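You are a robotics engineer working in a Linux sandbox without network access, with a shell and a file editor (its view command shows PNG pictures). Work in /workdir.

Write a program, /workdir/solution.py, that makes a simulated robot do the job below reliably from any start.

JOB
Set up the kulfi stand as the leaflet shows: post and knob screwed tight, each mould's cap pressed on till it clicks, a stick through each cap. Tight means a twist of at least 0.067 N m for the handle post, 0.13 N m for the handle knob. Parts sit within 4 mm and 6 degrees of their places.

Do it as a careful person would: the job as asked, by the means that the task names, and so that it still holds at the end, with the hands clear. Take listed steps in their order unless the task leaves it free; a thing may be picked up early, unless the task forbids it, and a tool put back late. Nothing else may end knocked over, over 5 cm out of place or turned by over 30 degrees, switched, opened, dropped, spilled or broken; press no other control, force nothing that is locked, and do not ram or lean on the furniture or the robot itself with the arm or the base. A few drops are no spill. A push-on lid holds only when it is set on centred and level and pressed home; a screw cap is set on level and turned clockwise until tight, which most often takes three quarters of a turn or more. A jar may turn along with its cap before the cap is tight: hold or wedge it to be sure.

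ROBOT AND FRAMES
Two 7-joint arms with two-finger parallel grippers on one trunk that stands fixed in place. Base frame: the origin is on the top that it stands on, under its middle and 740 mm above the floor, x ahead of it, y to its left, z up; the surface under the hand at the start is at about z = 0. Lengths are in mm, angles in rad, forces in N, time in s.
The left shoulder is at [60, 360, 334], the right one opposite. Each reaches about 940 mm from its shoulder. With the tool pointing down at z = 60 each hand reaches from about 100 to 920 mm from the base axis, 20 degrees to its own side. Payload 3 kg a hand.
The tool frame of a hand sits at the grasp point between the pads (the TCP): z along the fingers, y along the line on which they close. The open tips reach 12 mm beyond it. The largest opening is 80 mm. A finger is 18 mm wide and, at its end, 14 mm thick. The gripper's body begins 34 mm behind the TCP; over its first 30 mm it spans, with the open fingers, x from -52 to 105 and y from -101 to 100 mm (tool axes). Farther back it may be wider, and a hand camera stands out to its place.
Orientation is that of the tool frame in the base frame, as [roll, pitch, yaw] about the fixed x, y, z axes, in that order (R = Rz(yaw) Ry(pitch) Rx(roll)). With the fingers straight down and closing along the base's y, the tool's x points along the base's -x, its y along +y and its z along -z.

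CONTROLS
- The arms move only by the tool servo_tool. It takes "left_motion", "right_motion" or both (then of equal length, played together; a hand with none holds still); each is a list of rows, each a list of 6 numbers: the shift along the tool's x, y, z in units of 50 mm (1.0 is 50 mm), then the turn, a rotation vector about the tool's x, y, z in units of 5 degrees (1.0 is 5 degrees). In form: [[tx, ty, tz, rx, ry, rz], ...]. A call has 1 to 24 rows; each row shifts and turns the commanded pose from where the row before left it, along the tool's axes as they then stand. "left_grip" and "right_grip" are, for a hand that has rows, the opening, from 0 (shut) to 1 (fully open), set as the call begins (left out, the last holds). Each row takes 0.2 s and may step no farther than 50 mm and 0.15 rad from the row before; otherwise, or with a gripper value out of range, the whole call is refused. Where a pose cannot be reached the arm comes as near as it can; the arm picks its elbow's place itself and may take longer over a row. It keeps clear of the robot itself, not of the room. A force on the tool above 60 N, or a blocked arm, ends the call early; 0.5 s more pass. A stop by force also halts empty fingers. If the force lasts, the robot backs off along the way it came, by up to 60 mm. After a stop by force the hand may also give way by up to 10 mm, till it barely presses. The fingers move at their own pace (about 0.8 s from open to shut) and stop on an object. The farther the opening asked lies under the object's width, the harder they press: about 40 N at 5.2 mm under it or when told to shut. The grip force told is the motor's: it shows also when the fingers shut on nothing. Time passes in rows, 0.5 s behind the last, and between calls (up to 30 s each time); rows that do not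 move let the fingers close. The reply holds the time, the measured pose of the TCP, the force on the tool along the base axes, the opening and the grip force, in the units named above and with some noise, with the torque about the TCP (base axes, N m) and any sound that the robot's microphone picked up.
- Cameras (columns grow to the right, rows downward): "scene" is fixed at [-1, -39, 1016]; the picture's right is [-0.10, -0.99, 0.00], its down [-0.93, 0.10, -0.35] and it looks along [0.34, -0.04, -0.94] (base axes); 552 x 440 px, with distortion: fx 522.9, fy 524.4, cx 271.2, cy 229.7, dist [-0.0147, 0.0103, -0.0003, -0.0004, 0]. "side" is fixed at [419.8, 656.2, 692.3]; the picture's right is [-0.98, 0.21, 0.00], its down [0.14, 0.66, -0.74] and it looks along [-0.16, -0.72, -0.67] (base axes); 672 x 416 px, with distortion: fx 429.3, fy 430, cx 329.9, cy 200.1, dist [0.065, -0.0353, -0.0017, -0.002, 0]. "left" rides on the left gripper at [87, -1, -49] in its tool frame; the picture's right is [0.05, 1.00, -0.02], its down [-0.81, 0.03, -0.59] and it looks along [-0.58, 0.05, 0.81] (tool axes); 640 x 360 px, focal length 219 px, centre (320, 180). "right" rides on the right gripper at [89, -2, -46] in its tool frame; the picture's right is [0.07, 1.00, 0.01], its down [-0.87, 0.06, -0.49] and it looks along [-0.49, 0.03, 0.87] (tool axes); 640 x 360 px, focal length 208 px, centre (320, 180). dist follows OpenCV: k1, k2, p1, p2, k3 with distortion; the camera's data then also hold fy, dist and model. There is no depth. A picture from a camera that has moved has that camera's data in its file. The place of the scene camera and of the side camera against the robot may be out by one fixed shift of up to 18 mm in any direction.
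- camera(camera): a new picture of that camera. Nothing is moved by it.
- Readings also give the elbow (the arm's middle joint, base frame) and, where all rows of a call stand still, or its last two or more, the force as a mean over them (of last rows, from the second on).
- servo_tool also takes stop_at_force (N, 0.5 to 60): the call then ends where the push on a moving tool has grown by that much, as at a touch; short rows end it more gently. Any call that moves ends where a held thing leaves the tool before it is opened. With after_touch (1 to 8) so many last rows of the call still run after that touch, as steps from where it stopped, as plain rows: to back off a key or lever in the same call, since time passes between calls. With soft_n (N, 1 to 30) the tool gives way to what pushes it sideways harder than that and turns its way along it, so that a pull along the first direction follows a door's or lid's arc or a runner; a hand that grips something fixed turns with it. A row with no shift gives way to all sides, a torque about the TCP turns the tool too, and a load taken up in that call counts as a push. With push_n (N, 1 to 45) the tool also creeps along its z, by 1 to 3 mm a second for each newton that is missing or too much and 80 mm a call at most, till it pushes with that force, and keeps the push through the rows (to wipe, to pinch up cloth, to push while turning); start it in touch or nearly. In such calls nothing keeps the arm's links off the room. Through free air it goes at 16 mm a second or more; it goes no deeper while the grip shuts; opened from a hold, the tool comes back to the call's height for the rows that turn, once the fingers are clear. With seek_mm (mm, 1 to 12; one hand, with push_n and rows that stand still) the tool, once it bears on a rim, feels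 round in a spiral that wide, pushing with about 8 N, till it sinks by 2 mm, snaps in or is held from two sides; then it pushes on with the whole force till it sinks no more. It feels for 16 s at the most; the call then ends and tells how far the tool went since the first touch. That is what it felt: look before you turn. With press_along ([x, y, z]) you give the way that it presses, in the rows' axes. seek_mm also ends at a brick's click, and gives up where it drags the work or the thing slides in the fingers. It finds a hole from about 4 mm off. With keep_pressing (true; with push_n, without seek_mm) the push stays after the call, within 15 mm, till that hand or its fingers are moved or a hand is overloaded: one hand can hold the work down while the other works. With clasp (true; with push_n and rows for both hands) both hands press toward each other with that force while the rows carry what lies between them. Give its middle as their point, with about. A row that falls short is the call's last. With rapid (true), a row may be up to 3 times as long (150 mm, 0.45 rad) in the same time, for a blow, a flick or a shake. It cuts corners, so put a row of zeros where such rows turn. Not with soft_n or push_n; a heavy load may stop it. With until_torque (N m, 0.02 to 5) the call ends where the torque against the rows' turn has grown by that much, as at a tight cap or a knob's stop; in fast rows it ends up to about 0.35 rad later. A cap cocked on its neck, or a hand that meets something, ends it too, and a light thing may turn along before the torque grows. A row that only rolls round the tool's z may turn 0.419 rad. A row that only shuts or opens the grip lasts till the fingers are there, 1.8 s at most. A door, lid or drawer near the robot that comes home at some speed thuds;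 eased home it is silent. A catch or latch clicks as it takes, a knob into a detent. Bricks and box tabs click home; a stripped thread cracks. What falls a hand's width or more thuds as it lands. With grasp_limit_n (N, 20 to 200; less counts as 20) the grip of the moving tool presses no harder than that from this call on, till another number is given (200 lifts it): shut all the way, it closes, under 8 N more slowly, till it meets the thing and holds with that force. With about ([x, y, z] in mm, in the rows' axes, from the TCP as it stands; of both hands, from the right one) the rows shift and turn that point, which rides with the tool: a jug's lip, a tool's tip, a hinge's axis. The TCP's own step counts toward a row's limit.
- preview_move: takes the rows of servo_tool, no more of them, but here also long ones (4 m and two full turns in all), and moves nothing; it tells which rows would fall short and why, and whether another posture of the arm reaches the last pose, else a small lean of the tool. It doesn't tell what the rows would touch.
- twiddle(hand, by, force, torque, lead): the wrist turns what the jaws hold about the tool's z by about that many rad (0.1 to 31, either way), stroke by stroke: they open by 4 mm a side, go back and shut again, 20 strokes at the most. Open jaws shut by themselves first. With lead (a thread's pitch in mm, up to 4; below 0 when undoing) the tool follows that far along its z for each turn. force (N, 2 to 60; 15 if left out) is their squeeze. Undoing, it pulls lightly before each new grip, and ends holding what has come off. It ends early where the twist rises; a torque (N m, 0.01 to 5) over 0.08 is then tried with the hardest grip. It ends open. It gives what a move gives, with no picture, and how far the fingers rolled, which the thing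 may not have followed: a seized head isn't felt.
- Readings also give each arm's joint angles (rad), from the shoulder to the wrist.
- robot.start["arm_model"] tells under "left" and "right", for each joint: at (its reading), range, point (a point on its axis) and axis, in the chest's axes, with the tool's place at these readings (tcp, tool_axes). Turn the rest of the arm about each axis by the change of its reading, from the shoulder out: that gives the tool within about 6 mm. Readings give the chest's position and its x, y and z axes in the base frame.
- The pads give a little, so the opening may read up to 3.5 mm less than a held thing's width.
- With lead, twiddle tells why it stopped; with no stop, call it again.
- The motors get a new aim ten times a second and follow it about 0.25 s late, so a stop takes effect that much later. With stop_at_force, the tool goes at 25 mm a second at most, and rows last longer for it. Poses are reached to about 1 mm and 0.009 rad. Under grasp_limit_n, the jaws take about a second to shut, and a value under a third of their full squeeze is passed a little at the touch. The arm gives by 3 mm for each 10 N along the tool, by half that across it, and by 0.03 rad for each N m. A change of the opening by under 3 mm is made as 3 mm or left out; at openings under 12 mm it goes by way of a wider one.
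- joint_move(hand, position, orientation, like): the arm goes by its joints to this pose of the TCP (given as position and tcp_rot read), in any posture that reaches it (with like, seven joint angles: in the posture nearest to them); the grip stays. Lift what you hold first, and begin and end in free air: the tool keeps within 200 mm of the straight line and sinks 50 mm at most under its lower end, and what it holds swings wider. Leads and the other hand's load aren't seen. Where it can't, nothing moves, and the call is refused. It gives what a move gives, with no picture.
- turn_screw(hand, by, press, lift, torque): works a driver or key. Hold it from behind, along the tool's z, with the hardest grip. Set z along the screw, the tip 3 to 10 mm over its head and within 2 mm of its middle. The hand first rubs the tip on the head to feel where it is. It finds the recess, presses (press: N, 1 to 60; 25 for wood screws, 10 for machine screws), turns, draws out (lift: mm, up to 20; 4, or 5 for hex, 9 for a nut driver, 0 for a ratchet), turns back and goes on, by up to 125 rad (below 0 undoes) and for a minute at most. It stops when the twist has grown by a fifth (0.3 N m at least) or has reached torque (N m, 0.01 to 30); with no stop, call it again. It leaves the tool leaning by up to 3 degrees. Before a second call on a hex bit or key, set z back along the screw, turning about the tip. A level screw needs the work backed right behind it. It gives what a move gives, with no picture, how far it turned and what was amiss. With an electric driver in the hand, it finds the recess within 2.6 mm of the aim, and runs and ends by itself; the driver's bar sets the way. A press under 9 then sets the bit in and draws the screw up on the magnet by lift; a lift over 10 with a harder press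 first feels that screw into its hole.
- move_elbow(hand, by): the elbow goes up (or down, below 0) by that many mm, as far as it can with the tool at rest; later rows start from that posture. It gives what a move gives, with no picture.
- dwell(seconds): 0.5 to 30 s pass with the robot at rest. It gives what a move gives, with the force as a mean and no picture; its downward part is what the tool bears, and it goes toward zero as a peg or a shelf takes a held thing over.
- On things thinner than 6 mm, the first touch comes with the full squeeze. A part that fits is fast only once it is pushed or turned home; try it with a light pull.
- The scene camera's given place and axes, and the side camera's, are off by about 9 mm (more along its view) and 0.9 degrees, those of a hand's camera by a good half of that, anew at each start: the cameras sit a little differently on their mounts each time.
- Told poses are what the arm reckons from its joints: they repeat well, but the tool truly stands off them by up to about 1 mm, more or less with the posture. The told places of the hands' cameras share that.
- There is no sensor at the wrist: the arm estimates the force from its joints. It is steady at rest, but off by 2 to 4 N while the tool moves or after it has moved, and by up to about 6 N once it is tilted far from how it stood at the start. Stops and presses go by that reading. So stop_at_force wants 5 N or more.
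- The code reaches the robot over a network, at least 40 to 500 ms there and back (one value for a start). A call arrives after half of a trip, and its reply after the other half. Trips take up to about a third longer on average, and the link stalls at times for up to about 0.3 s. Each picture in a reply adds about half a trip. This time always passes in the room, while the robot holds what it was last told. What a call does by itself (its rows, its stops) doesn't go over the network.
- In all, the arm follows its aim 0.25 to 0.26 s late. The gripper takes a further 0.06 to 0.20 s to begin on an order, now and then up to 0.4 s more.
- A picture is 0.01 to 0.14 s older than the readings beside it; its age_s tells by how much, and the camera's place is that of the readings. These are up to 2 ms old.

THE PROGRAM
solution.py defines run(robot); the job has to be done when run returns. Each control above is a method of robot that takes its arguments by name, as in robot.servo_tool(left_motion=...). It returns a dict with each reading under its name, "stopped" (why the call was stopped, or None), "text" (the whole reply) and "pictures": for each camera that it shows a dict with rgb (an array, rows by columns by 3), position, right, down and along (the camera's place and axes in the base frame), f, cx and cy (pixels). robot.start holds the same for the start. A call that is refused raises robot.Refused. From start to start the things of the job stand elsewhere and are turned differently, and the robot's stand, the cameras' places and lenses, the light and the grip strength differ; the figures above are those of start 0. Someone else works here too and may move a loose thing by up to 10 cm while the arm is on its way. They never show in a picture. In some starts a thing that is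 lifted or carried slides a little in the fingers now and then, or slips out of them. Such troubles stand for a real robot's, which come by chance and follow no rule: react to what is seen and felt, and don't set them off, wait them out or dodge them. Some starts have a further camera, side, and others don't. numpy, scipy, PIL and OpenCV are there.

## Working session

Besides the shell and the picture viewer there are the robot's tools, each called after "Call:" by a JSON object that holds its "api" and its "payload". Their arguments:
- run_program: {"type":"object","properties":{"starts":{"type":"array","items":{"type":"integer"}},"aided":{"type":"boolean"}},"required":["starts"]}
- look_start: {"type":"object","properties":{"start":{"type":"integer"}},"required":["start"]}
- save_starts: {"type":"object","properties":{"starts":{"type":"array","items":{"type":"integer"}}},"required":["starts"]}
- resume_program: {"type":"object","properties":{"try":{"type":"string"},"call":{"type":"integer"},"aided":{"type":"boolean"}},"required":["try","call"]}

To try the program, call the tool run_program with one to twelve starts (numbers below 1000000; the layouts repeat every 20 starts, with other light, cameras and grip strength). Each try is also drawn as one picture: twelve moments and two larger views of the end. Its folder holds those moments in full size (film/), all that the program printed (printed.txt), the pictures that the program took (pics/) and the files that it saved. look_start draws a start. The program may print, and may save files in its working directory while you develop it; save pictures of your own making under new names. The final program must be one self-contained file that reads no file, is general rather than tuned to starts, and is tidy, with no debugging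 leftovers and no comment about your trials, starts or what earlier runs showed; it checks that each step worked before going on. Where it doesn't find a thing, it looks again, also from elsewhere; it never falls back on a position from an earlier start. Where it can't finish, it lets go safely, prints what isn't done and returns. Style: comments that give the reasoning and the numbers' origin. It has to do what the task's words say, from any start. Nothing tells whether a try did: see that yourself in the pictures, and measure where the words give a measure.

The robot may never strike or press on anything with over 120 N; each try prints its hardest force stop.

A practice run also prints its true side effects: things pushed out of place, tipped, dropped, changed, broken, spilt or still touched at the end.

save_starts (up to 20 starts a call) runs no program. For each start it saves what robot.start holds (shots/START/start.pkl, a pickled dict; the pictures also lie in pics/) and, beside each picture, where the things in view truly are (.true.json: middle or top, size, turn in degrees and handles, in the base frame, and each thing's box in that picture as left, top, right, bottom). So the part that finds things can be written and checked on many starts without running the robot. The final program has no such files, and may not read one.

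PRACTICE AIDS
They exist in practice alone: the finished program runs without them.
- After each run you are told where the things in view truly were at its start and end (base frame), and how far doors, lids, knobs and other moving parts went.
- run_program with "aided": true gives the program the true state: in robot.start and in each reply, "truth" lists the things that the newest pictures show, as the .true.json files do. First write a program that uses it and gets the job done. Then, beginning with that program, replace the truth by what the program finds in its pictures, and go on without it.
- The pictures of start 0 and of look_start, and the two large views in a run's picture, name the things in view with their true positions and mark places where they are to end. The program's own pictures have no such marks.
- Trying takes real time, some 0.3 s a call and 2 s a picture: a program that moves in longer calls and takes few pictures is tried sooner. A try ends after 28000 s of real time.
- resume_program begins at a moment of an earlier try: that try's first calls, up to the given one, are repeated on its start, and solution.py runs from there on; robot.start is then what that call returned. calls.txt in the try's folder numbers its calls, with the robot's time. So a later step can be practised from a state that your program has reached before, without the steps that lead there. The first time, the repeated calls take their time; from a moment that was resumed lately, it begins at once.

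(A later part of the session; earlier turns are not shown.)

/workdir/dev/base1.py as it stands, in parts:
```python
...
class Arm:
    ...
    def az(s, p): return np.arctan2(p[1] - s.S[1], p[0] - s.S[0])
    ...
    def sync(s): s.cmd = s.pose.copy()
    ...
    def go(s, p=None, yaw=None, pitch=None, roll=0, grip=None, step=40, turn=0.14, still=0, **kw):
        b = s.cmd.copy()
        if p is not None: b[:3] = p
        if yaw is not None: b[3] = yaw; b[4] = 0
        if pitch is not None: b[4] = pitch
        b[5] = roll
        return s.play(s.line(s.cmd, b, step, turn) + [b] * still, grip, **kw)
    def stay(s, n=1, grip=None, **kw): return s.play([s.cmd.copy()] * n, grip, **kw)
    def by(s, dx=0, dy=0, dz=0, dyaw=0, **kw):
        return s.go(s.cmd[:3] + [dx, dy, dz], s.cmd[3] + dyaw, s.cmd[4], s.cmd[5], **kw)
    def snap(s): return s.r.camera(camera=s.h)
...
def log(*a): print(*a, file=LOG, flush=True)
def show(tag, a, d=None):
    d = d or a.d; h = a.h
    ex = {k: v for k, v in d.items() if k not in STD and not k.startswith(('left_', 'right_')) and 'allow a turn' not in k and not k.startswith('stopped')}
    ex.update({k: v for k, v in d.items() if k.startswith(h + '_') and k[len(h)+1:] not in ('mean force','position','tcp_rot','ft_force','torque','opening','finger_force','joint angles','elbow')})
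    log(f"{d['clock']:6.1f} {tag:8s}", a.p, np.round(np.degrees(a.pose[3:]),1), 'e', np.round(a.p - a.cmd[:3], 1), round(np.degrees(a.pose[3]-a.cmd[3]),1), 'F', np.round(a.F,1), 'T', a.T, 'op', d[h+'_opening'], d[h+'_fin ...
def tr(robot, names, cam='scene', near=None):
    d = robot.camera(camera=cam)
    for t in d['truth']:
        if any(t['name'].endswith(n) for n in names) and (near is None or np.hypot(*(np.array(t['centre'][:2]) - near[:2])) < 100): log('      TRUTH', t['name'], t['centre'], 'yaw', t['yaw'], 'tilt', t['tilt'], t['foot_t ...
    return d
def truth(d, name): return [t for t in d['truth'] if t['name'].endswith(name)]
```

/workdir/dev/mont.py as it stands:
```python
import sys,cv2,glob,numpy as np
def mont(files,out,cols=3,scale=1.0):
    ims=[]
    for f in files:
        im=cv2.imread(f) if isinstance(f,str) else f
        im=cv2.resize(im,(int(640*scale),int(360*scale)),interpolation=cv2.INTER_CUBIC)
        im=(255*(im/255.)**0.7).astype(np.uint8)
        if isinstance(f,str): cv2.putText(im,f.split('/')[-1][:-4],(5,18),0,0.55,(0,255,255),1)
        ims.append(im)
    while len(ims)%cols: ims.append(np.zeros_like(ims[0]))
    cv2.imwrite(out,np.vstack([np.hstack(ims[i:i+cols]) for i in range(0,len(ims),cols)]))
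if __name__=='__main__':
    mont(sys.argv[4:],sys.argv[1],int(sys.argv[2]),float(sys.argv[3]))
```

View /workdir/v/a.png

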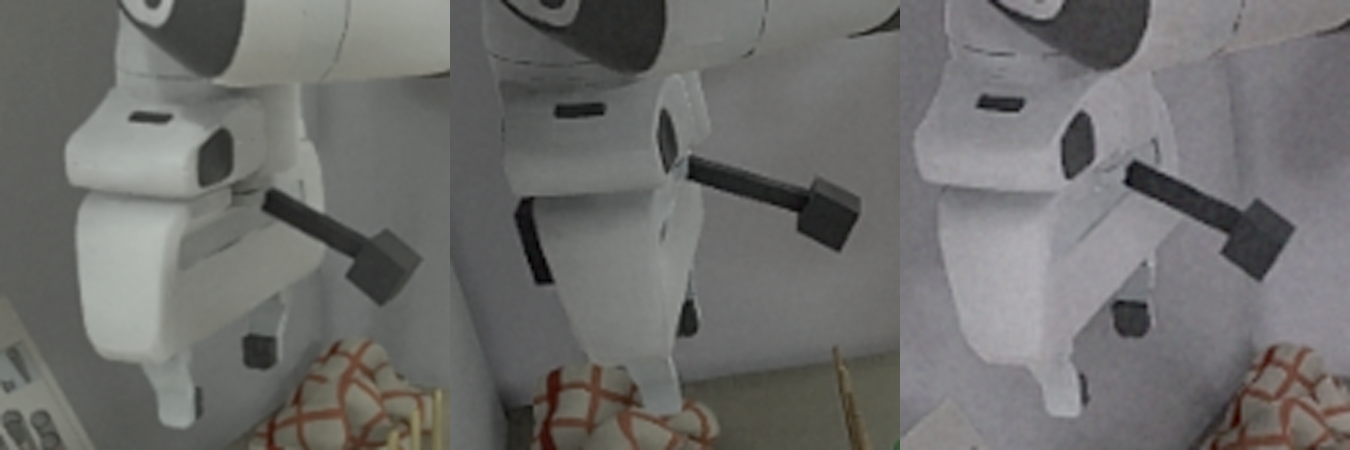

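```bash
cd /workdir && cat dev/base1.py > solution.py; cat >> solution.py <<'EOF'
def run(robot):
    L, R = Arm(robot, 'left'), Arm(robot, 'right')
    S = np.array([284.3, -160.]); az = L.az(S)
    def yaws():
        d = robot.camera(camera='left'); return [t['yaw'] for n in ('stand', 'post', 'knob') for t in truth(d, n)], [t['centre'] for t in truth(d, 'stand')], [t['foot_top_z'] for t in truth(d, 'knob')]
    L.cmd[:] = [285, -160, 111, L.cmd[3], 0, 0]
    L.by(dz=6.3); L.stay(grip=44)
    L.by(dz=90); L.go([287, 156, 210], 0.66); L.go([287, 156, 110], 0.66, -0.3, still=1); L.snap()
    L.go([287, 156, 22], step=20, still=1, stop_at_force=8); show('at', L); L.snap()
    L.stay(grip=0); show('grip', L); L.snap()
    if L.op < 20: return
    L.go([287, 156, 200], step=20); L.go([*S, 200], az, -0.3, still=1); L.go([*S, 169], step=15, still=2); show('above', L); L.snap()
    L.go([*S, 150], step=2, stop_at_force=8); show('down', L); log(yaws())
    z = L.p[2]
    L.by(dyaw=-1.0); L.stay(grip=46); L.go([*S, z], az + 1.5, 0, still=1); log(yaws())
    for k in range(8):
        L.stay(grip=0); op = L.op
        L.go([*S, z - 6], step=3)
        d = L.go([*S, z - 6.8], az + 1.5 - 4.5, turn=0.2, until_torque=0.3); show('turn', L)
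        log(op, yaws())
        if d['stopped']: break
        z -= 0.8
        L.go([*S, z], step=5)
        L.stay(grip=46)
        L.go(None, az + 1.5, turn=0.4)
    L.go([*S, z], step=5); L.stay(grip=46); L.go(None, az + 1.0, turn=0.14)
    L.stay(grip=0); L.go([*S, z - 14], step=3, still=2); show('press', L)
    for i in range(8):
        L.by(dyaw=-0.03, turn=0.025, still=2); show('t', L); log('     ', yaws())
    L.go([*S, z], step=5); L.stay(grip=46); L.by(dz=50); show('end', L); log(yaws())
EOF
```

```text
(no output)
```

Call:
{"api": "resume_program", "payload": {"try": "008_start3", "call": 163, "aided": true}}

```text
start 3: the program ran to its end; ended at 397 s after 101 calls; force stops 0; side effects: none; picture: runs/012_start3/film.png
truly, at the start (base frame, mm): kulfi stand middle [285.0, -160.0, 30.0], turned -96.0 degrees; kulfi mould middle [337.0, 195.0, 48.0], turned 80.0 degrees; kulfi stick middle [445.0, -333.0, 72.0], turned 84.0 degrees; kulfi mould middle [386.0, 109.0, 48.0], turned -118.0 degrees; kulfi stick middle [440.0, -376.0, 72.0], turned 84.0 degrees; kulfi mould middle [366.0, -22.0, 48.0], turned -111.0 degrees; kulfi stick middle [436.0, -418.0, 72.0], turned 84.0 degrees; kulfi mould middle [407.0, 182.0, 48.0], turned 136.0 degrees; kulfi stick middle [432.0, -460.0, 72.0], turned 84.0 degrees; kulfi mould middle [470.0, 65.0, 48.0], turned 132.0 degrees; kulfi stick middle [428.0, -503.0, 72.0], turned 84.0 degrees; kulfi mould middle [451.0, -133.0, 39.0], turned -150.0 degrees; kulfi stick middle [423.0, -545.0, 72.0], turned 84.0 degrees; handle post middle [247.0, 43.0, 49.0], turned 14.0 degrees; handle knob middle [287.0, 156.0, 16.0], turned 76.0 degrees; kulfi mould cap middle [234.0, -362.0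, 12.0], turned -10.0 degrees
truly, at the end (base frame, mm): kulfi stand middle [283.0, -160.0, 30.0], turned -102.0 degrees; kulfi mould middle [337.0, 195.0, 48.0], turned 80.0 degrees; kulfi stick middle [445.0, -333.0, 72.0], turned 84.0 degrees; kulfi mould middle [386.0, 109.0, 48.0], turned -118.0 degrees; kulfi stick middle [440.0, -376.0, 72.0], turned 84.0 degrees; kulfi mould middle [366.0, -22.0, 48.0], turned -111.0 degrees; kulfi stick middle [436.0, -418.0, 72.0], turned 84.0 degrees; kulfi mould middle [407.0, 182.0, 48.0], turned 136.0 degrees; kulfi stick middle [432.0, -460.0, 72.0], turned 84.0 degrees; kulfi mould middle [470.0, 65.0, 48.0], turned 132.0 degrees; kulfi stick middle [428.0, -503.0, 72.0], turned 84.0 degrees; kulfi mould middle [451.0, -133.0, 39.0], turned -150.0 degrees; kulfi stick middle [423.0, -545.0, 72.0], turned 84.0 degrees; handle post middle [283.0, -160.0, 100.0], turned -113.0 degrees; handle knob middle [283.0, -160.0, 148.0], turned 0.0 degrees; kulfi mould cap middle [234.0, -362.0, 12.0], turned -10.0 degrees
```

```bash
cd /workdir; dev/lg 200 45; tail -1 $(ls -d runs/* | tail -1)/calls.txt
```

```text
/workdir/runs/012_start3 05:29
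 242.9 at [288.7 156.2 23.5] [37.3 -17.2 -0.2] e [1.7 0.2 1.5] -0.5 F [-0.1 -0.7 -0.5] T [-0.04 -0.05 -0.09] op 44.1 0.0 
 244.9 grip [288.7 156.2 23.5] [37.3 -17.2 -0.2] e [1.7 0.2 1.5] -0.5 F [-0.3 -0.6 -0.3] T [-0.06 -0.06 -0.12] op 31.5 32.0 
 253.0 above [283.1 -160.2 168.8] [-66.9 -17.2 0.1] e [-1.2 -0.2 -0.2] -0.3 F [-0.8 -0.8 -0.8] T [0.12 0.02 0.12] op 31.5 31.5 
 255.1 down [283.6 -160. 165.2] [-66.8 -17.2 0.1] e [0. 0. 0.] 0.0 F [0.2 0.3 -1.] T [-0.1 0.01 0.14] op 31.5 32.0 stopped in row 5 (left hand): the force on the tool changed by as much as w 
([-104.0, -114.0, -27.0], [[284.0, -160.0, 30.0]], [[144.0, 171.0]])
([-104.0, -114.0, -85.0], [[284.0, -160.0, 30.0]], [[141.0, 168.0]])
 271.2 turn [284.2 -162. 163.9] [-238.7 0.2 -0.1] e [-0.1 -2. 5.5] -0.1 F [1.6 -1.1 7.9] T [-0.17 0.16 0.] op 31.2 31.6 
31.2 ([-104.0, -114.0, 18.0], [[283.0, -161.0, 30.0]], [[140.0, 167.0]])
 285.0 turn [283.9 -161.4 164.3] [-238.8 0.2 -0.] e [-0.4 -1.4 6.7] -0.2 F [-0.5 1.9 8.3] T [-0.25 0.13 -0.01] op 31.8 31.7 
31.8 ([-103.0, -114.0, 120.0], [[283.0, -161.0, 30.0]], [[139.0, 166.0]])
 298.2 turn [284.4 -161.5 164.2] [-238.6 0.1 0.] e [0.1 -1.5 7.4] -0.0 F [1.6 0.8 10.4] T [-0.25 0.07 -0.03] op 31.2 31.7 
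31.2 ([-103.0, -113.0, -137.0], [[284.0, -161.0, 30.0]], [[139.0, 165.0]])
 311.7 turn [284.2 -161.3 164.] [-238.7 0.3 0.] e [-0.1 -1.3 8.] -0.1 F [-1.3 0.8 8.4] T [0.09 -0.02 0.] op 31.5 31.8 
31.5 ([-103.0, -113.0, -35.0], [[284.0, -161.0, 30.0]], [[138.0, 164.0]])
 324.6 turn [283.9 -160.8 164.] [-238.8 0.3 0.1] e [-0.4 -0.8 8.8] -0.2 F [-0.3 1. 10.4] T [0.03 -0.02 0.11] op 31.5 32.3 
31.5 ([-103.0, -113.0, 67.0], [[284.0, -161.0, 30.0]], [[137.0, 164.0]])
 338.0 turn [283.4 -161.1 163.8] [-238.5 0.1 0.1] e [-0.9 -1.1 9.4] 0.1 F [-1.6 4.7 11.4] T [-0.15 0.3 -0.01] op 31.2 32.2 
31.2 ([-103.0, -113.0, 169.0], [[283.0, -161.0, 30.0]], [[136.0, 163.0]])
 353.2 turn [284. -160.8 164.5] [-238.6 0.1 -0.] e [-0.3 -0.8 10.9] -0.1 F [-2.3 1.7 11.6] T [-0.07 -0.01 0.09] op 31.8 31.7 
31.8 ([-103.0, -113.0, -89.0], [[283.0, -161.0, 30.0]], [[135.0, 162.0]])
 367.1 turn [284.1 -161.1 163.7] [-238.3 0.1 0.2] e [-0.2 -1.1 10.9] 0.2 F [-1.7 7.6 12.3] T [-0.35 0.08 0.] op 31.2 32.0 
31.2 ([-103.0, -113.0, 14.0], [[284.0, -161.0, 30.0]], [[135.0, 161.0]])
 379.8 press [284. -160.9 164.6] [-9.3 -0.3 0.] e [-0.3 -0.9 19.8] 0.1 F [-6.2 7.8 34.3] T [0. 0.02 0.1] op 31.2 31.5 
 381.3 t [284. -160.9 164.5] [-10.6 -0.2 -0.] e [-0.3 -0.9 19.7] 0.5 F [-6.2 8. 34.9] T [0.06 0.05 0.08] op 31.2 32.8 
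 ([-102.0, -113.0, 13.0], [[284.0, -161.0, 30.0]], [[135.0, 161.0]])
 383.0 t [284. -160.9 164.5] [-12.3 -0.2 0.] e [-0.3 -0.9 19.7] 0.5 F [-6.9 7.9 35.3] T [0.14 -0.17 0.06] op 31.2 31.3 
 ([-102.0, -113.0, 11.0], [[284.0, -161.0, 30.0]], [[135.0, 161.0]])
 384.7 t [284. -160.9 164.5] [-14.3 -0.2 0.1] e [-0.3 -0.9 19.7] 0.2 F [-6.6 7.1 34.1] T [0.08 -0.01 0.05] op 31.2 31.8 
 ([-102.0, -113.0, 9.0], [[284.0, -161.0, 30.0]], [[135.0, 161.0]])
 386.5 t [284. -160.9 164.5] [-16.1 -0.3 0.1] e [-0.3 -0.9 19.7] 0.2 F [-5.4 7.1 33.2] T [0.18 -0.04 -0.02] op 31.2 32.2 
 ([-102.0, -113.0, 7.0], [[284.0, -161.0, 30.0]], [[135.0, 161.0]])
 388.2 t [284. -160.9 164.4] [-17.7 -0.3 0.1] e [-0.3 -0.9 19.6] 0.3 F [-6.6 8. 34.7] T [0.12 -0.07 0.03] op 31.2 31.8 
 ([-102.0, -113.0, 5.0], [[284.0, -161.0, 30.0]], [[135.0, 161.0]])
 389.9 t [284.1 -160.9 164.4] [-19.5 -0.4 0.1] e [-0.2 -0.9 19.6] 0.2 F [-6.8 8.8 35.5] T [-0.05 -0.14 -0.03] op 31.2 31.8 
 ([-102.0, -113.0, 4.0], [[284.0, -161.0, 30.0]], [[135.0, 161.0]])
 391.6 t [284.2 -161. 164.4] [-21.3 -0.4 -0.] e [-0.1 -1. 19.6] 0.1 F [-6.8 6.3 32.] T [0.18 -0.16 0.04] op 31.2 31.6 
 ([-102.0, -113.0, 2.0], [[284.0, -161.0, 30.0]], [[135.0, 161.0]])
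 393.3 t [284.2 -161. 164.4] [-23. -0.1 -0.] e [-0.1 -1. 19.6] 0.1 F [-8.5 7.4 32.] T [0.12 -0.37 -0.02] op 31.2 32.4 
 ([-102.0, -113.0, 0.0], [[284.0, -161.0, 30.0]], [[135.0, 161.0]])
 397.0 end [282.9 -160.1 215.1] [-23. 0.1 -0.1] e [-1.4 -0.1 6.3] 0.1 F [-0.4 0.3 -0.4] T [-0.01 0.01 0.05] op 46.2 0.0 
([-102.0, -113.0, 0.0], [[283.0, -160.0, 30.0]], [[135.0, 161.0]])
264 397.2 s camera
```

```bash
cd /workdir && cat >> dev/base1.py <<'EOF'
def fine(a, p, yaw=None, pitch=None, **kw):
    a.go(p, yaw, pitch, still=2, **kw); goal = a.cmd.copy()
    for i in range(3):
        a.sync()
        if np.linalg.norm(a.p - goal[:3]) < 0.4 and np.abs(a.pose[3:] - goal[3:]).max() < 0.006: break
        a.go(goal[:3], goal[3], goal[4], still=2)
    a.cmd = goal
EOF
cat dev/base1.py > solution.py; cat >> solution.py <<'EOF'
def run(robot):
    L, R = Arm(robot, 'left'), Arm(robot, 'right')
    S = np.array([283.2, -160.2]); az = L.az(S)
    def yaws():
        d = robot.camera(camera='left'); return [t['yaw'] for n in ('stand', 'post', 'knob') for t in truth(d, n)], [t['centre'] for t in truth(d, 'stand')], [t['foot_top_z'] for t in truth(d, 'knob')]
    fine(L, [*S, 156], az + 1.3)
    L.stay(grip=0); L.by(dz=-9, step=3, still=2); show('press', L)
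    L.by(dyaw=-4.4, turn=0.07, until_torque=0.3); show('turn', L); log(yaws())
    L.stay(3); show('rest', L)
    L.by(dz=-12, step=3, still=2); show('press', L)
    for i in range(6):
        L.by(dyaw=-0.03, turn=0.025, still=2); show('t', L); log('     ', yaws())
    L.by(dz=12, step=5); L.stay(grip=46); L.by(dz=60, still=1); L.sync(); show('end', L); log(yaws())
    st = truth(L.snap(), 'stand')[0]; S = np.array(st['centre'][:2])
    ring = [S + 64.8 * np.array([np.cos(a), np.sin(a)]) for a in np.radians(st['yaw'] + 60 * np.arange(6))]
    for m, k in (((366, -22, 93), 0), ((451, -133, 84), 1)):
        L.go([m[0], m[1], 220], -0.3, grip=62); L.sync(); fine(L, [m[0], m[1], m[2] + 30]); L.snap()
        L.go([m[0], m[1], m[2] - 4], step=15, still=1); show('at', L)
        L.stay(grip=0); show('grip', L); L.by(dz=130); L.sync()
        ya = np.radians(st['yaw'] + 60 * k)
        L.go([*ring[k], 220], ya); L.sync(); fine(L, [*ring[k], 165]); tr(robot, ['mould'], 'left', ring[k])
        L.go([*ring[k], 75], step=10, stop_at_force=6); show('in', L); tr(robot, ['mould', 'stand'], 'left', ring[k])
        L.stay(grip=52); L.by(dz=60, step=20); tr(robot, ['mould', 'stand'], 'left', ring[k]); L.by(dz=80); L.sync()
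    L.go([400, 300, 280], 0)
EOF
```

```text
(no output)
```

Call:
{"api": "resume_program", "payload": {"try": "012_start3", "call": 264, "aided": true}}

```text
start 3: the program ran to its end; ended at 497 s after 68 calls; force stops 0; side effects: kulfi mould2 was dropped, not set down; kulfi knob was turned back after it was tightened; picture: runs/013_start3/film.png
truly, at the start (base frame, mm): kulfi stand middle [285.0, -160.0, 30.0], turned -96.0 degrees; kulfi mould middle [337.0, 195.0, 48.0], turned 80.0 degrees; kulfi stick middle [445.0, -333.0, 72.0], turned 84.0 degrees; kulfi mould middle [386.0, 109.0, 48.0], turned -118.0 degrees; kulfi stick middle [440.0, -376.0, 72.0], turned 84.0 degrees; kulfi mould middle [366.0, -22.0, 48.0], turned -111.0 degrees; kulfi stick middle [436.0, -418.0, 72.0], turned 84.0 degrees; kulfi mould middle [407.0, 182.0, 48.0], turned 136.0 degrees; kulfi stick middle [432.0, -460.0, 72.0], turned 84.0 degrees; kulfi mould middle [470.0, 65.0, 48.0], turned 132.0 degrees; kulfi stick middle [428.0, -503.0, 72.0], turned 84.0 degrees; kulfi mould middle [451.0, -133.0, 39.0], turned -150.0 degrees; kulfi stick middle [423.0, -545.0, 72.0], turned 84.0 degrees; handle post middle [247.0, 43.0, 49.0], turned 14.0 degrees; handle knob middle [287.0, 156.0, 16.0], turned 76.0 degrees; kulfi mould cap middle [234.0, -362.0, 12.0], turned -10.0 degrees
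truly, at the end (base frame, mm): kulfi stand middle [269.0, -173.0, 30.0], turned -103.0 degrees; kulfi mould middle [337.0, 195.0, 48.0], turned 80.0 degrees; kulfi stick middle [444.0, -334.0, 72.0], turned 84.0 degrees; kulfi mould middle [386.0, 109.0, 48.0], turned -118.0 degrees; kulfi stick middle [440.0, -376.0, 72.0], turned 84.0 degrees; kulfi mould middle [316.0, -311.0, 21.0], turned -112.0 degrees; kulfi stick middle [436.0, -419.0, 72.0], turned 84.0 degrees; kulfi mould middle [407.0, 182.0, 48.0], turned 136.0 degrees; kulfi stick middle [432.0, -461.0, 72.0], turned 84.0 degrees; kulfi mould middle [470.0, 65.0, 48.0], turned 132.0 degrees; kulfi stick middle [428.0, -503.0, 72.0], turned 84.0 degrees; kulfi mould middle [331.0, -205.0, 95.0], turned -176.0 degrees; kulfi stick middle [423.0, -546.0, 72.0], turned 84.0 degrees; handle post middle [269.0, -173.0, 100.0], turned -113.0 degrees; handle knob middle [269.0, -173.0, 147.0], turned 142.0 degrees; kulfi mould cap middle [234.0, -363.0, 12.0], turned -9.0 degrees
```

```bash
cd /workdir; dev/lg 200 55; D=$(ls -d runs/* | tail -1); tail -1 $D/calls.txt;  python3 dev/mont.py v/a.png 3 1 $(ls $D/pics/*left.png | tail -9)
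```

```text
/workdir/runs/013_start3 05:34
 404.6 press [283.8 -160.4 156.] [7.9 0.1 -0.1] e [0.6 -0.2 9.] 0.2 F [-4.1 5.5 18.2] T [0.06 0.05 0.01] op 31.5 32.4 
 419.6 turn [284.3 -161.4 154.9] [-244.1 0.5 -0.2] e [1.1 -1.2 7.9] 0.3 F [-1. 2. 15.6] T [0.12 -0.03 0.13] op 31.5 31.9 
([-102.0, -113.0, 107.0], [[284.0, -161.0, 30.0]], [[134.0, 161.0]])
 421.2 rest [284.3 -161.4 154.9] [-244.1 0.5 -0.3] e [1.1 -1.2 7.9] 0.3 F [-0.9 1.7 15.2] T [0.1 -0.04 0.13] op 31.5 31.9 
 423.0 press [284.8 -162.4 152.1] [-244.1 0.8 -0.1] e [1.6 -2.2 17.1] 0.3 F [-5.4 8.9 36.8] T [0.1 -0.12 0.1] op 31.8 32.3 
 424.5 t [284.8 -162.4 152.1] [-246. 0.7 -0.2] e [1.6 -2.2 17.1] 0.1 F [-5.2 8.6 36.6] T [0.18 -0.16 0.05] op 31.8 32.0 
 ([-102.0, -113.0, 100.0], [[284.0, -162.0, 30.0]], [[134.0, 161.0]])
 426.2 t [284.8 -162.4 152.1] [-247.8 0.6 -0.3] e [1.6 -2.2 17.1] 0.0 F [-5.5 8.6 37.4] T [0.15 -0.16 0.02] op 31.8 32.4 
 ([-102.0, -113.0, 98.0], [[284.0, -162.0, 30.0]], [[134.0, 161.0]])
 427.9 t [284.9 -162.5 152.1] [-249.4 0.6 -0.3] e [1.7 -2.3 17.1] 0.2 F [-4.7 8.8 37.3] T [0.22 0.03 0.01] op 31.8 31.1 
 ([-102.0, -113.0, 96.0], [[284.0, -162.0, 30.0]], [[134.0, 161.0]])
 429.9 t [284.8 -162.6 152.1] [-251.1 0.8 -0.2] e [1.6 -2.4 17.1] 0.2 F [-5.1 7.5 35.9] T [0.39 0.06 0.05] op 31.8 32.0 
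 ([-102.0, -113.0, 94.0], [[284.0, -162.0, 30.0]], [[134.0, 160.0]])
 431.6 t [284.9 -162.7 152.1] [-252.8 0.8 -0.3] e [1.7 -2.5 17.1] 0.2 F [-3.9 5.8 35.8] T [0.32 -0.22 0.15] op 31.8 32.1 
 ([-102.0, -113.0, 93.0], [[284.0, -162.0, 30.0]], [[134.0, 161.0]])
 433.3 t [284.9 -162.7 152.1] [-254.5 0.7 -0.4] e [1.7 -2.5 17.1] 0.2 F [-5.8 7.9 36.2] T [0.25 -0.21 0.13] op 31.8 32.1 
 ([-102.0, -113.0, 91.0], [[284.0, -162.0, 30.0]], [[134.0, 161.0]])
 437.6 end [283.4 -159.9 207.6] [-254.5 0.2 -0.] e [0. 0. 0.] 0.0 F [-1.4 0.6 0.1] T [0.04 -0.1 0.07] op 45.6 0.0 
([-102.0, -113.0, 91.0], [[284.0, -162.0, 30.0]], [[134.0, 161.0]])
 452.6 at [366.3 -22. 89.2] [-17.5 0.1 -0.] e [0.3 0. 0.2] -0.1 F [-1.1 -0.6 -0.2] T [0.11 -0.12 -0.01] op 61.5 0.0 
 454.4 grip [366.2 -22.1 89.2] [-17.6 0.1 0.] e [0.2 -0.1 0.2] -0.2 F [-1. -0.7 0.] T [0.14 -0.09 -0.02] op 44.1 31.7 
 TRUTH kulfi mould [277.0, -194.0, 180.0] yaw 176.0 tilt 120 [134.0, 227.0] 
 466.7 in [270. -224.1 153.7] [-102.1 -0.1 0.1] e [0. 0. 0.] 0.0 F [-1.4 -1.6 0.6] T [0.25 -0.17 0.02] op 43.2 29.1 stopped in row 2 (left hand): the force on the tool changed by as much as w 
 TRUTH kulfi stand [269.0, -173.0, 30.0] yaw -103.0 tilt 0 [-6.0, 66.0] 
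 TRUTH kulfi mould [275.0, -198.0, 176.0] yaw 178.0 tilt 133 [125.0, 226.0] 
 TRUTH kulfi stand [269.0, -173.0, 30.0] yaw -103.0 tilt 0 [-6.0, 66.0] 
 TRUTH kulfi mould [316.0, -311.0, 21.0] yaw -112.0 tilt 82 [-14.0, 55.0] 
 478.8 at [450.8 -132.7 79.9] [-17.7 0.3 0.] e [-0.2 0.3 -0.1] -0.1 F [-1.5 -0.2 0.6] T [-0.02 -0.12 0.03] op 62.1 0.0 
 480.4 grip [450.7 -132.8 80.] [-17.7 0.2 0.] e [-0.3 0.2 0.] -0.1 F [-1.6 -0.2 0.6] T [-0.02 -0.13 0.03] op 43.2 31.6 
 TRUTH kulfi mould [331.0, -206.0, 125.0] yaw -174.0 tilt 0 [79.0, 170.0] 
 488.6 in [332. -206.2 135.1] [-42.1 0.4 0.] e [0. 0. 0.] 0.0 F [-0.6 0.6 0.5] T [-0.06 0.03 0.11] op 42.9 31.9 stopped in row 4 (left hand): the force on the tool changed by as much as w 
 TRUTH kulfi stand [269.0, -173.0, 30.0] yaw -103.0 tilt 0 [-6.0, 66.0] 
 TRUTH kulfi mould [331.0, -206.0, 95.0] yaw -176.0 tilt 1 [49.0, 141.0] 
 TRUTH kulfi stand [269.0, -173.0, 30.0] yaw -103.0 tilt 0 [-6.0, 66.0] 
 TRUTH kulfi mould [331.0, -205.0, 95.0] yaw -176.0 tilt 0 [50.0, 140.0] 
332 496.6 s servo_tool
```

View /workdir/v/a.png

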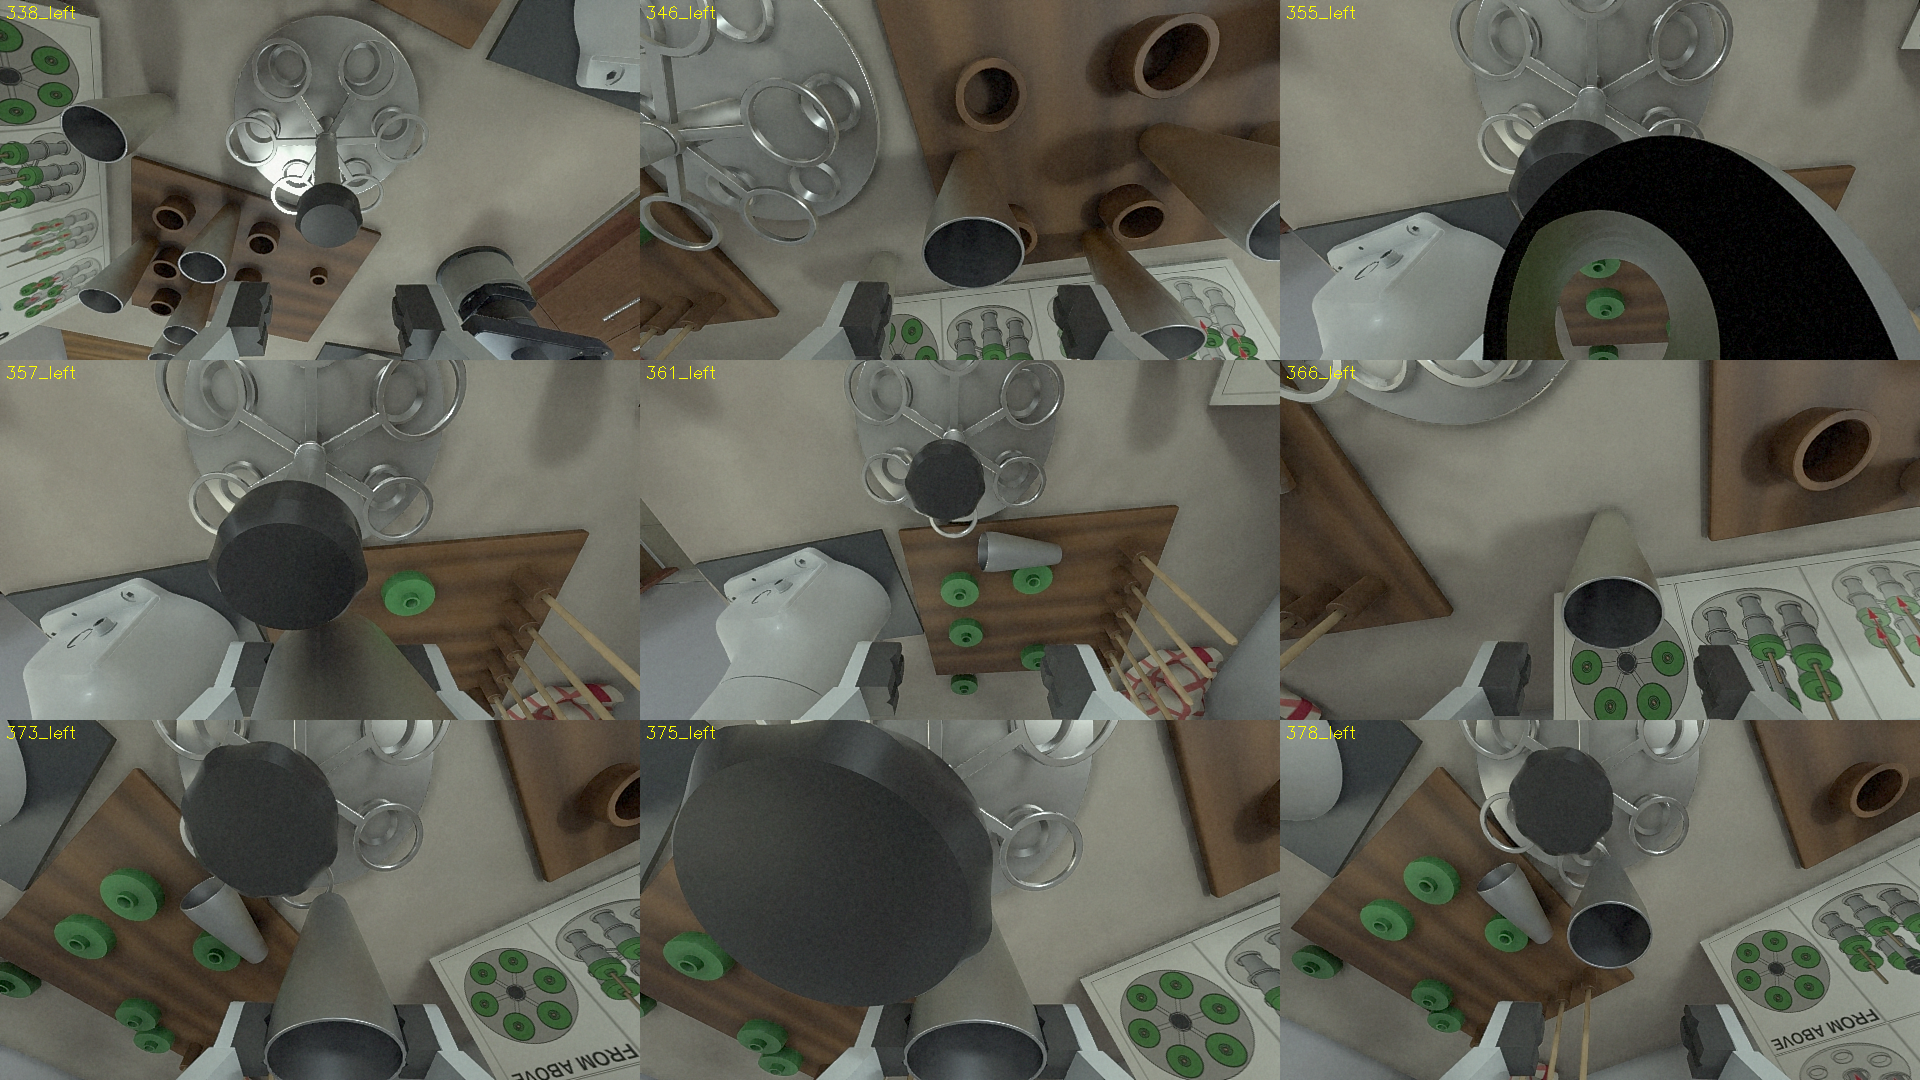

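```bash
cd /workdir; ls; ls runs dev shots; cat dev/base1.py; cat dev/lg; cat dev/mont.py dev/crop.py
```

```text
dev
pics
runs
shots
solution.py
start0
v
dev:
base0.py
base1.py
crop.py
lg
mont.py

runs:
002_start0
003_start0
005_start3
006_start3
007_start3
008_start3
009_start3
010_start3
011_start3
012_start3
013_start3

shots:
0
1
10
11
12
13
14
15
16
17
18
19
2
20
26
3
35
4
46
5
55
6
7
8
9
import numpy as np, pickle, time, cv2
from scipy.spatial.transform import Rotation as Ro
np.set_printoptions(precision=2, suppress=True, linewidth=200)
Z = [0.] * 6
def down(yaw=0.0, pitch=0.0, roll=0.0):
    return Ro.from_euler('z', yaw).as_matrix() @ np.diag([-1., 1, -1]) @ Ro.from_euler('XY', [roll, pitch]).as_matrix()
class Arm:
    def __init__(s, robot, hand):
        s.r, s.h = robot, hand
        s.sg = 1 if hand == 'left' else -1
        s.S = np.array([60., 360 * s.sg, 0])
        s.upd(robot.start); s.cmd = s.pose.copy()
    def az(s, p): return np.arctan2(p[1] - s.S[1], p[0] - s.S[0])
    def upd(s, d):
        s.d = d
        s.p = np.array(d[s.h + '_position'], float)
        s.R = Ro.from_euler('xyz', d[s.h + '_tcp_rot']).as_matrix()
        y, r, p = Ro.from_matrix(s.R @ np.diag([-1., 1, -1])).as_euler('ZXY')
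        g = s.az(s.p) + s.sg * d[s.h + '_joint angles'][6]
        y += 2 * np.pi * round((g - y) / (2 * np.pi))
        s.pose = np.array([*s.p, y, p, -r])
        s.F = np.array(d.get(s.h + '_mean force', d[s.h + '_ft_force'])); s.T = np.array(d[s.h + '_torque']); s.op = d[s.h + '_opening']
        return d
    def sync(s): s.cmd = s.pose.copy()
    def rowsfor(s, poses):
        out = []; a = s.cmd
        for b in poses:
            Ra = down(*a[3:])
            out.append([float(x) for x in (*(Ra.T @ (b[:3] - a[:3]) / 50), *(np.degrees(Ro.from_matrix(Ra.T @ down(*b[3:])).as_rotvec()) / 5))])
            out[-1] = [round(x, 6) for x in out[-1]]
            a = b
        return out
    def play(s, poses, grip=None, **kw):
        for i in range(0, len(poses), 24):
            a = {s.h + '_motion': s.rowsfor(poses[i:i + 24])}
            if grip is not None: a[s.h + '_grip'] = grip / 80
            d = s.upd(s.r.servo_tool(**a, **kw))
            s.cmd = poses[i:i + 24][-1].copy()
            short = any('out of reach' in k for k in d)
            if d['stopped'] or short or 'push_n' in kw: s.sync()
            if d['stopped'] or short:
                if short or not kw: show('!!', s); log(s.d[s.h+'_joint angles']); raise SystemExit
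                break
        return d
    def line(s, a, b, step=40, turn=0.14):
        n = max(1, int(np.ceil(max(np.linalg.norm(b[:3] - a[:3]) / step, np.linalg.norm(b[3:] - a[3:]) / turn))))
        return [a + (b - a) * (i + 1) / n for i in range(n)]
    def go(s, p=None, yaw=None, pitch=None, roll=0, grip=None, step=40, turn=0.14, still=0, **kw):
        b = s.cmd.copy()
        if p is not None: b[:3] = p
        if yaw is not None: b[3] = yaw; b[4] = 0
        if pitch is not None: b[4] = pitch
        b[5] = roll
        return s.play(s.line(s.cmd, b, step, turn) + [b] * still, grip, **kw)
    def stay(s, n=1, grip=None, **kw): return s.play([s.cmd.copy()] * n, grip, **kw)
    def by(s, dx=0, dy=0, dz=0, dyaw=0, **kw):
        return s.go(s.cmd[:3] + [dx, dy, dz], s.cmd[3] + dyaw, s.cmd[4], s.cmd[5], **kw)
    def snap(s): return s.r.camera(camera=s.h)
STD = ('stopped','text','clock','truth','pictures','chest position','chest axes')
LOG = open('log.txt', 'w')
def log(*a): print(*a, file=LOG, flush=True)
def show(tag, a, d=None):
    d = d or a.d; h = a.h
    ex = {k: v for k, v in d.items() if k not in STD and not k.startswith(('left_', 'right_')) and 'allow a turn' not in k and not k.startswith('stopped')}
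    ex.update({k: v for k, v in d.items() if k.startswith(h + '_') and k[len(h)+1:] not in ('mean force','position','tcp_rot','ft_force','torque','opening','finger_force','joint angles','elbow')})
    log(f"{d['clock']:6.1f} {tag:8s}", a.p, np.round(np.degrees(a.pose[3:]),1), 'e', np.round(a.p - a.cmd[:3], 1), round(np.degrees(a.pose[3]-a.cmd[3]),1), 'F', np.round(a.F,1), 'T', a.T, 'op', d[h+'_opening'], d[h+'_finger_force'], (d['stopped'] or '')[:75], ex or '')
def tr(robot, names, cam='scene', near=None):
    d = robot.camera(camera=cam)
    for t in d['truth']:
        if any(t['name'].endswith(n) for n in names) and (near is None or np.hypot(*(np.array(t['centre'][:2]) - near[:2])) < 100): log('      TRUTH', t['name'], t['centre'], 'yaw', t['yaw'], 'tilt', t['tilt'], t['foot_top_z'], {k:v for k,v in t.items() if k not in ('name','centre','yaw','tilt','foot_top_z','size','box')} or '')
    return d
def truth(d, name): return [t for t in d['truth'] if t['name'].endswith(name)]
def fine(a, p, yaw=None, pitch=None, **kw):
    a.go(p, yaw, pitch, still=2, **kw); goal = a.cmd.copy()
    for i in range(3):
        a.sync()
        if np.linalg.norm(a.p - goal[:3]) < 0.4 and np.abs(a.pose[3:] - goal[3:]).max() < 0.006: break
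        a.go(goal[:3], goal[3], goal[4], still=2)
    a.cmd = goal
#!/bin/bash
D=$(ls -d /workdir/runs/* | tail -1); echo $D $(date +%H:%M); cat $D/log.txt | sed 's/  */ /g; s/\[ /[/g; s/ \]/]/g' | cut -c1-${1:-230} | tail -${2:-70}; cat $D/printed.txt | tail -5
import sys,cv2,glob,numpy as np
def mont(files,out,cols=3,scale=1.0):
    ims=[]
    for f in files:
        im=cv2.imread(f) if isinstance(f,str) else f
        im=cv2.resize(im,(int(640*scale),int(360*scale)),interpolation=cv2.INTER_CUBIC)
        im=(255*(im/255.)**0.7).astype(np.uint8)
        if isinstance(f,str): cv2.putText(im,f.split('/')[-1][:-4],(5,18),0,0.55,(0,255,255),1)
        ims.append(im)
    while len(ims)%cols: ims.append(np.zeros_like(ims[0]))
    cv2.imwrite(out,np.vstack([np.hstack(ims[i:i+cols]) for i in range(0,len(ims),cols)]))
if __name__=='__main__':
    mont(sys.argv[4:],sys.argv[1],int(sys.argv[2]),float(sys.argv[3]))
import sys,cv2,numpy as np
# usage: crop.py out cols size  file:cx:cy:half[:rot] ...
out,cols,size=sys.argv[1],int(sys.argv[2]),int(sys.argv[3])
ims=[]
for a in sys.argv[4:]:
    p=a.split(':'); im=cv2.imread(p[0]); cx,cy,h=map(int,p[1:4])
    im=cv2.copyMakeBorder(im,h,h,h,h,0)[cy:cy+2*h,cx:cx+2*h]
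    im=cv2.resize(im,(size,size),interpolation=cv2.INTER_CUBIC)
    im=(255*(im/255.)**0.7).astype(np.uint8)
    if len(p)>4: im=im[::-1,::-1].copy()
    ims.append(im)
while len(ims)%cols: ims.append(np.zeros_like(ims[0]))
cv2.imwrite(out,np.vstack([np.hstack(ims[i:i+cols]) for i in range(0,len(ims),cols)]))
```

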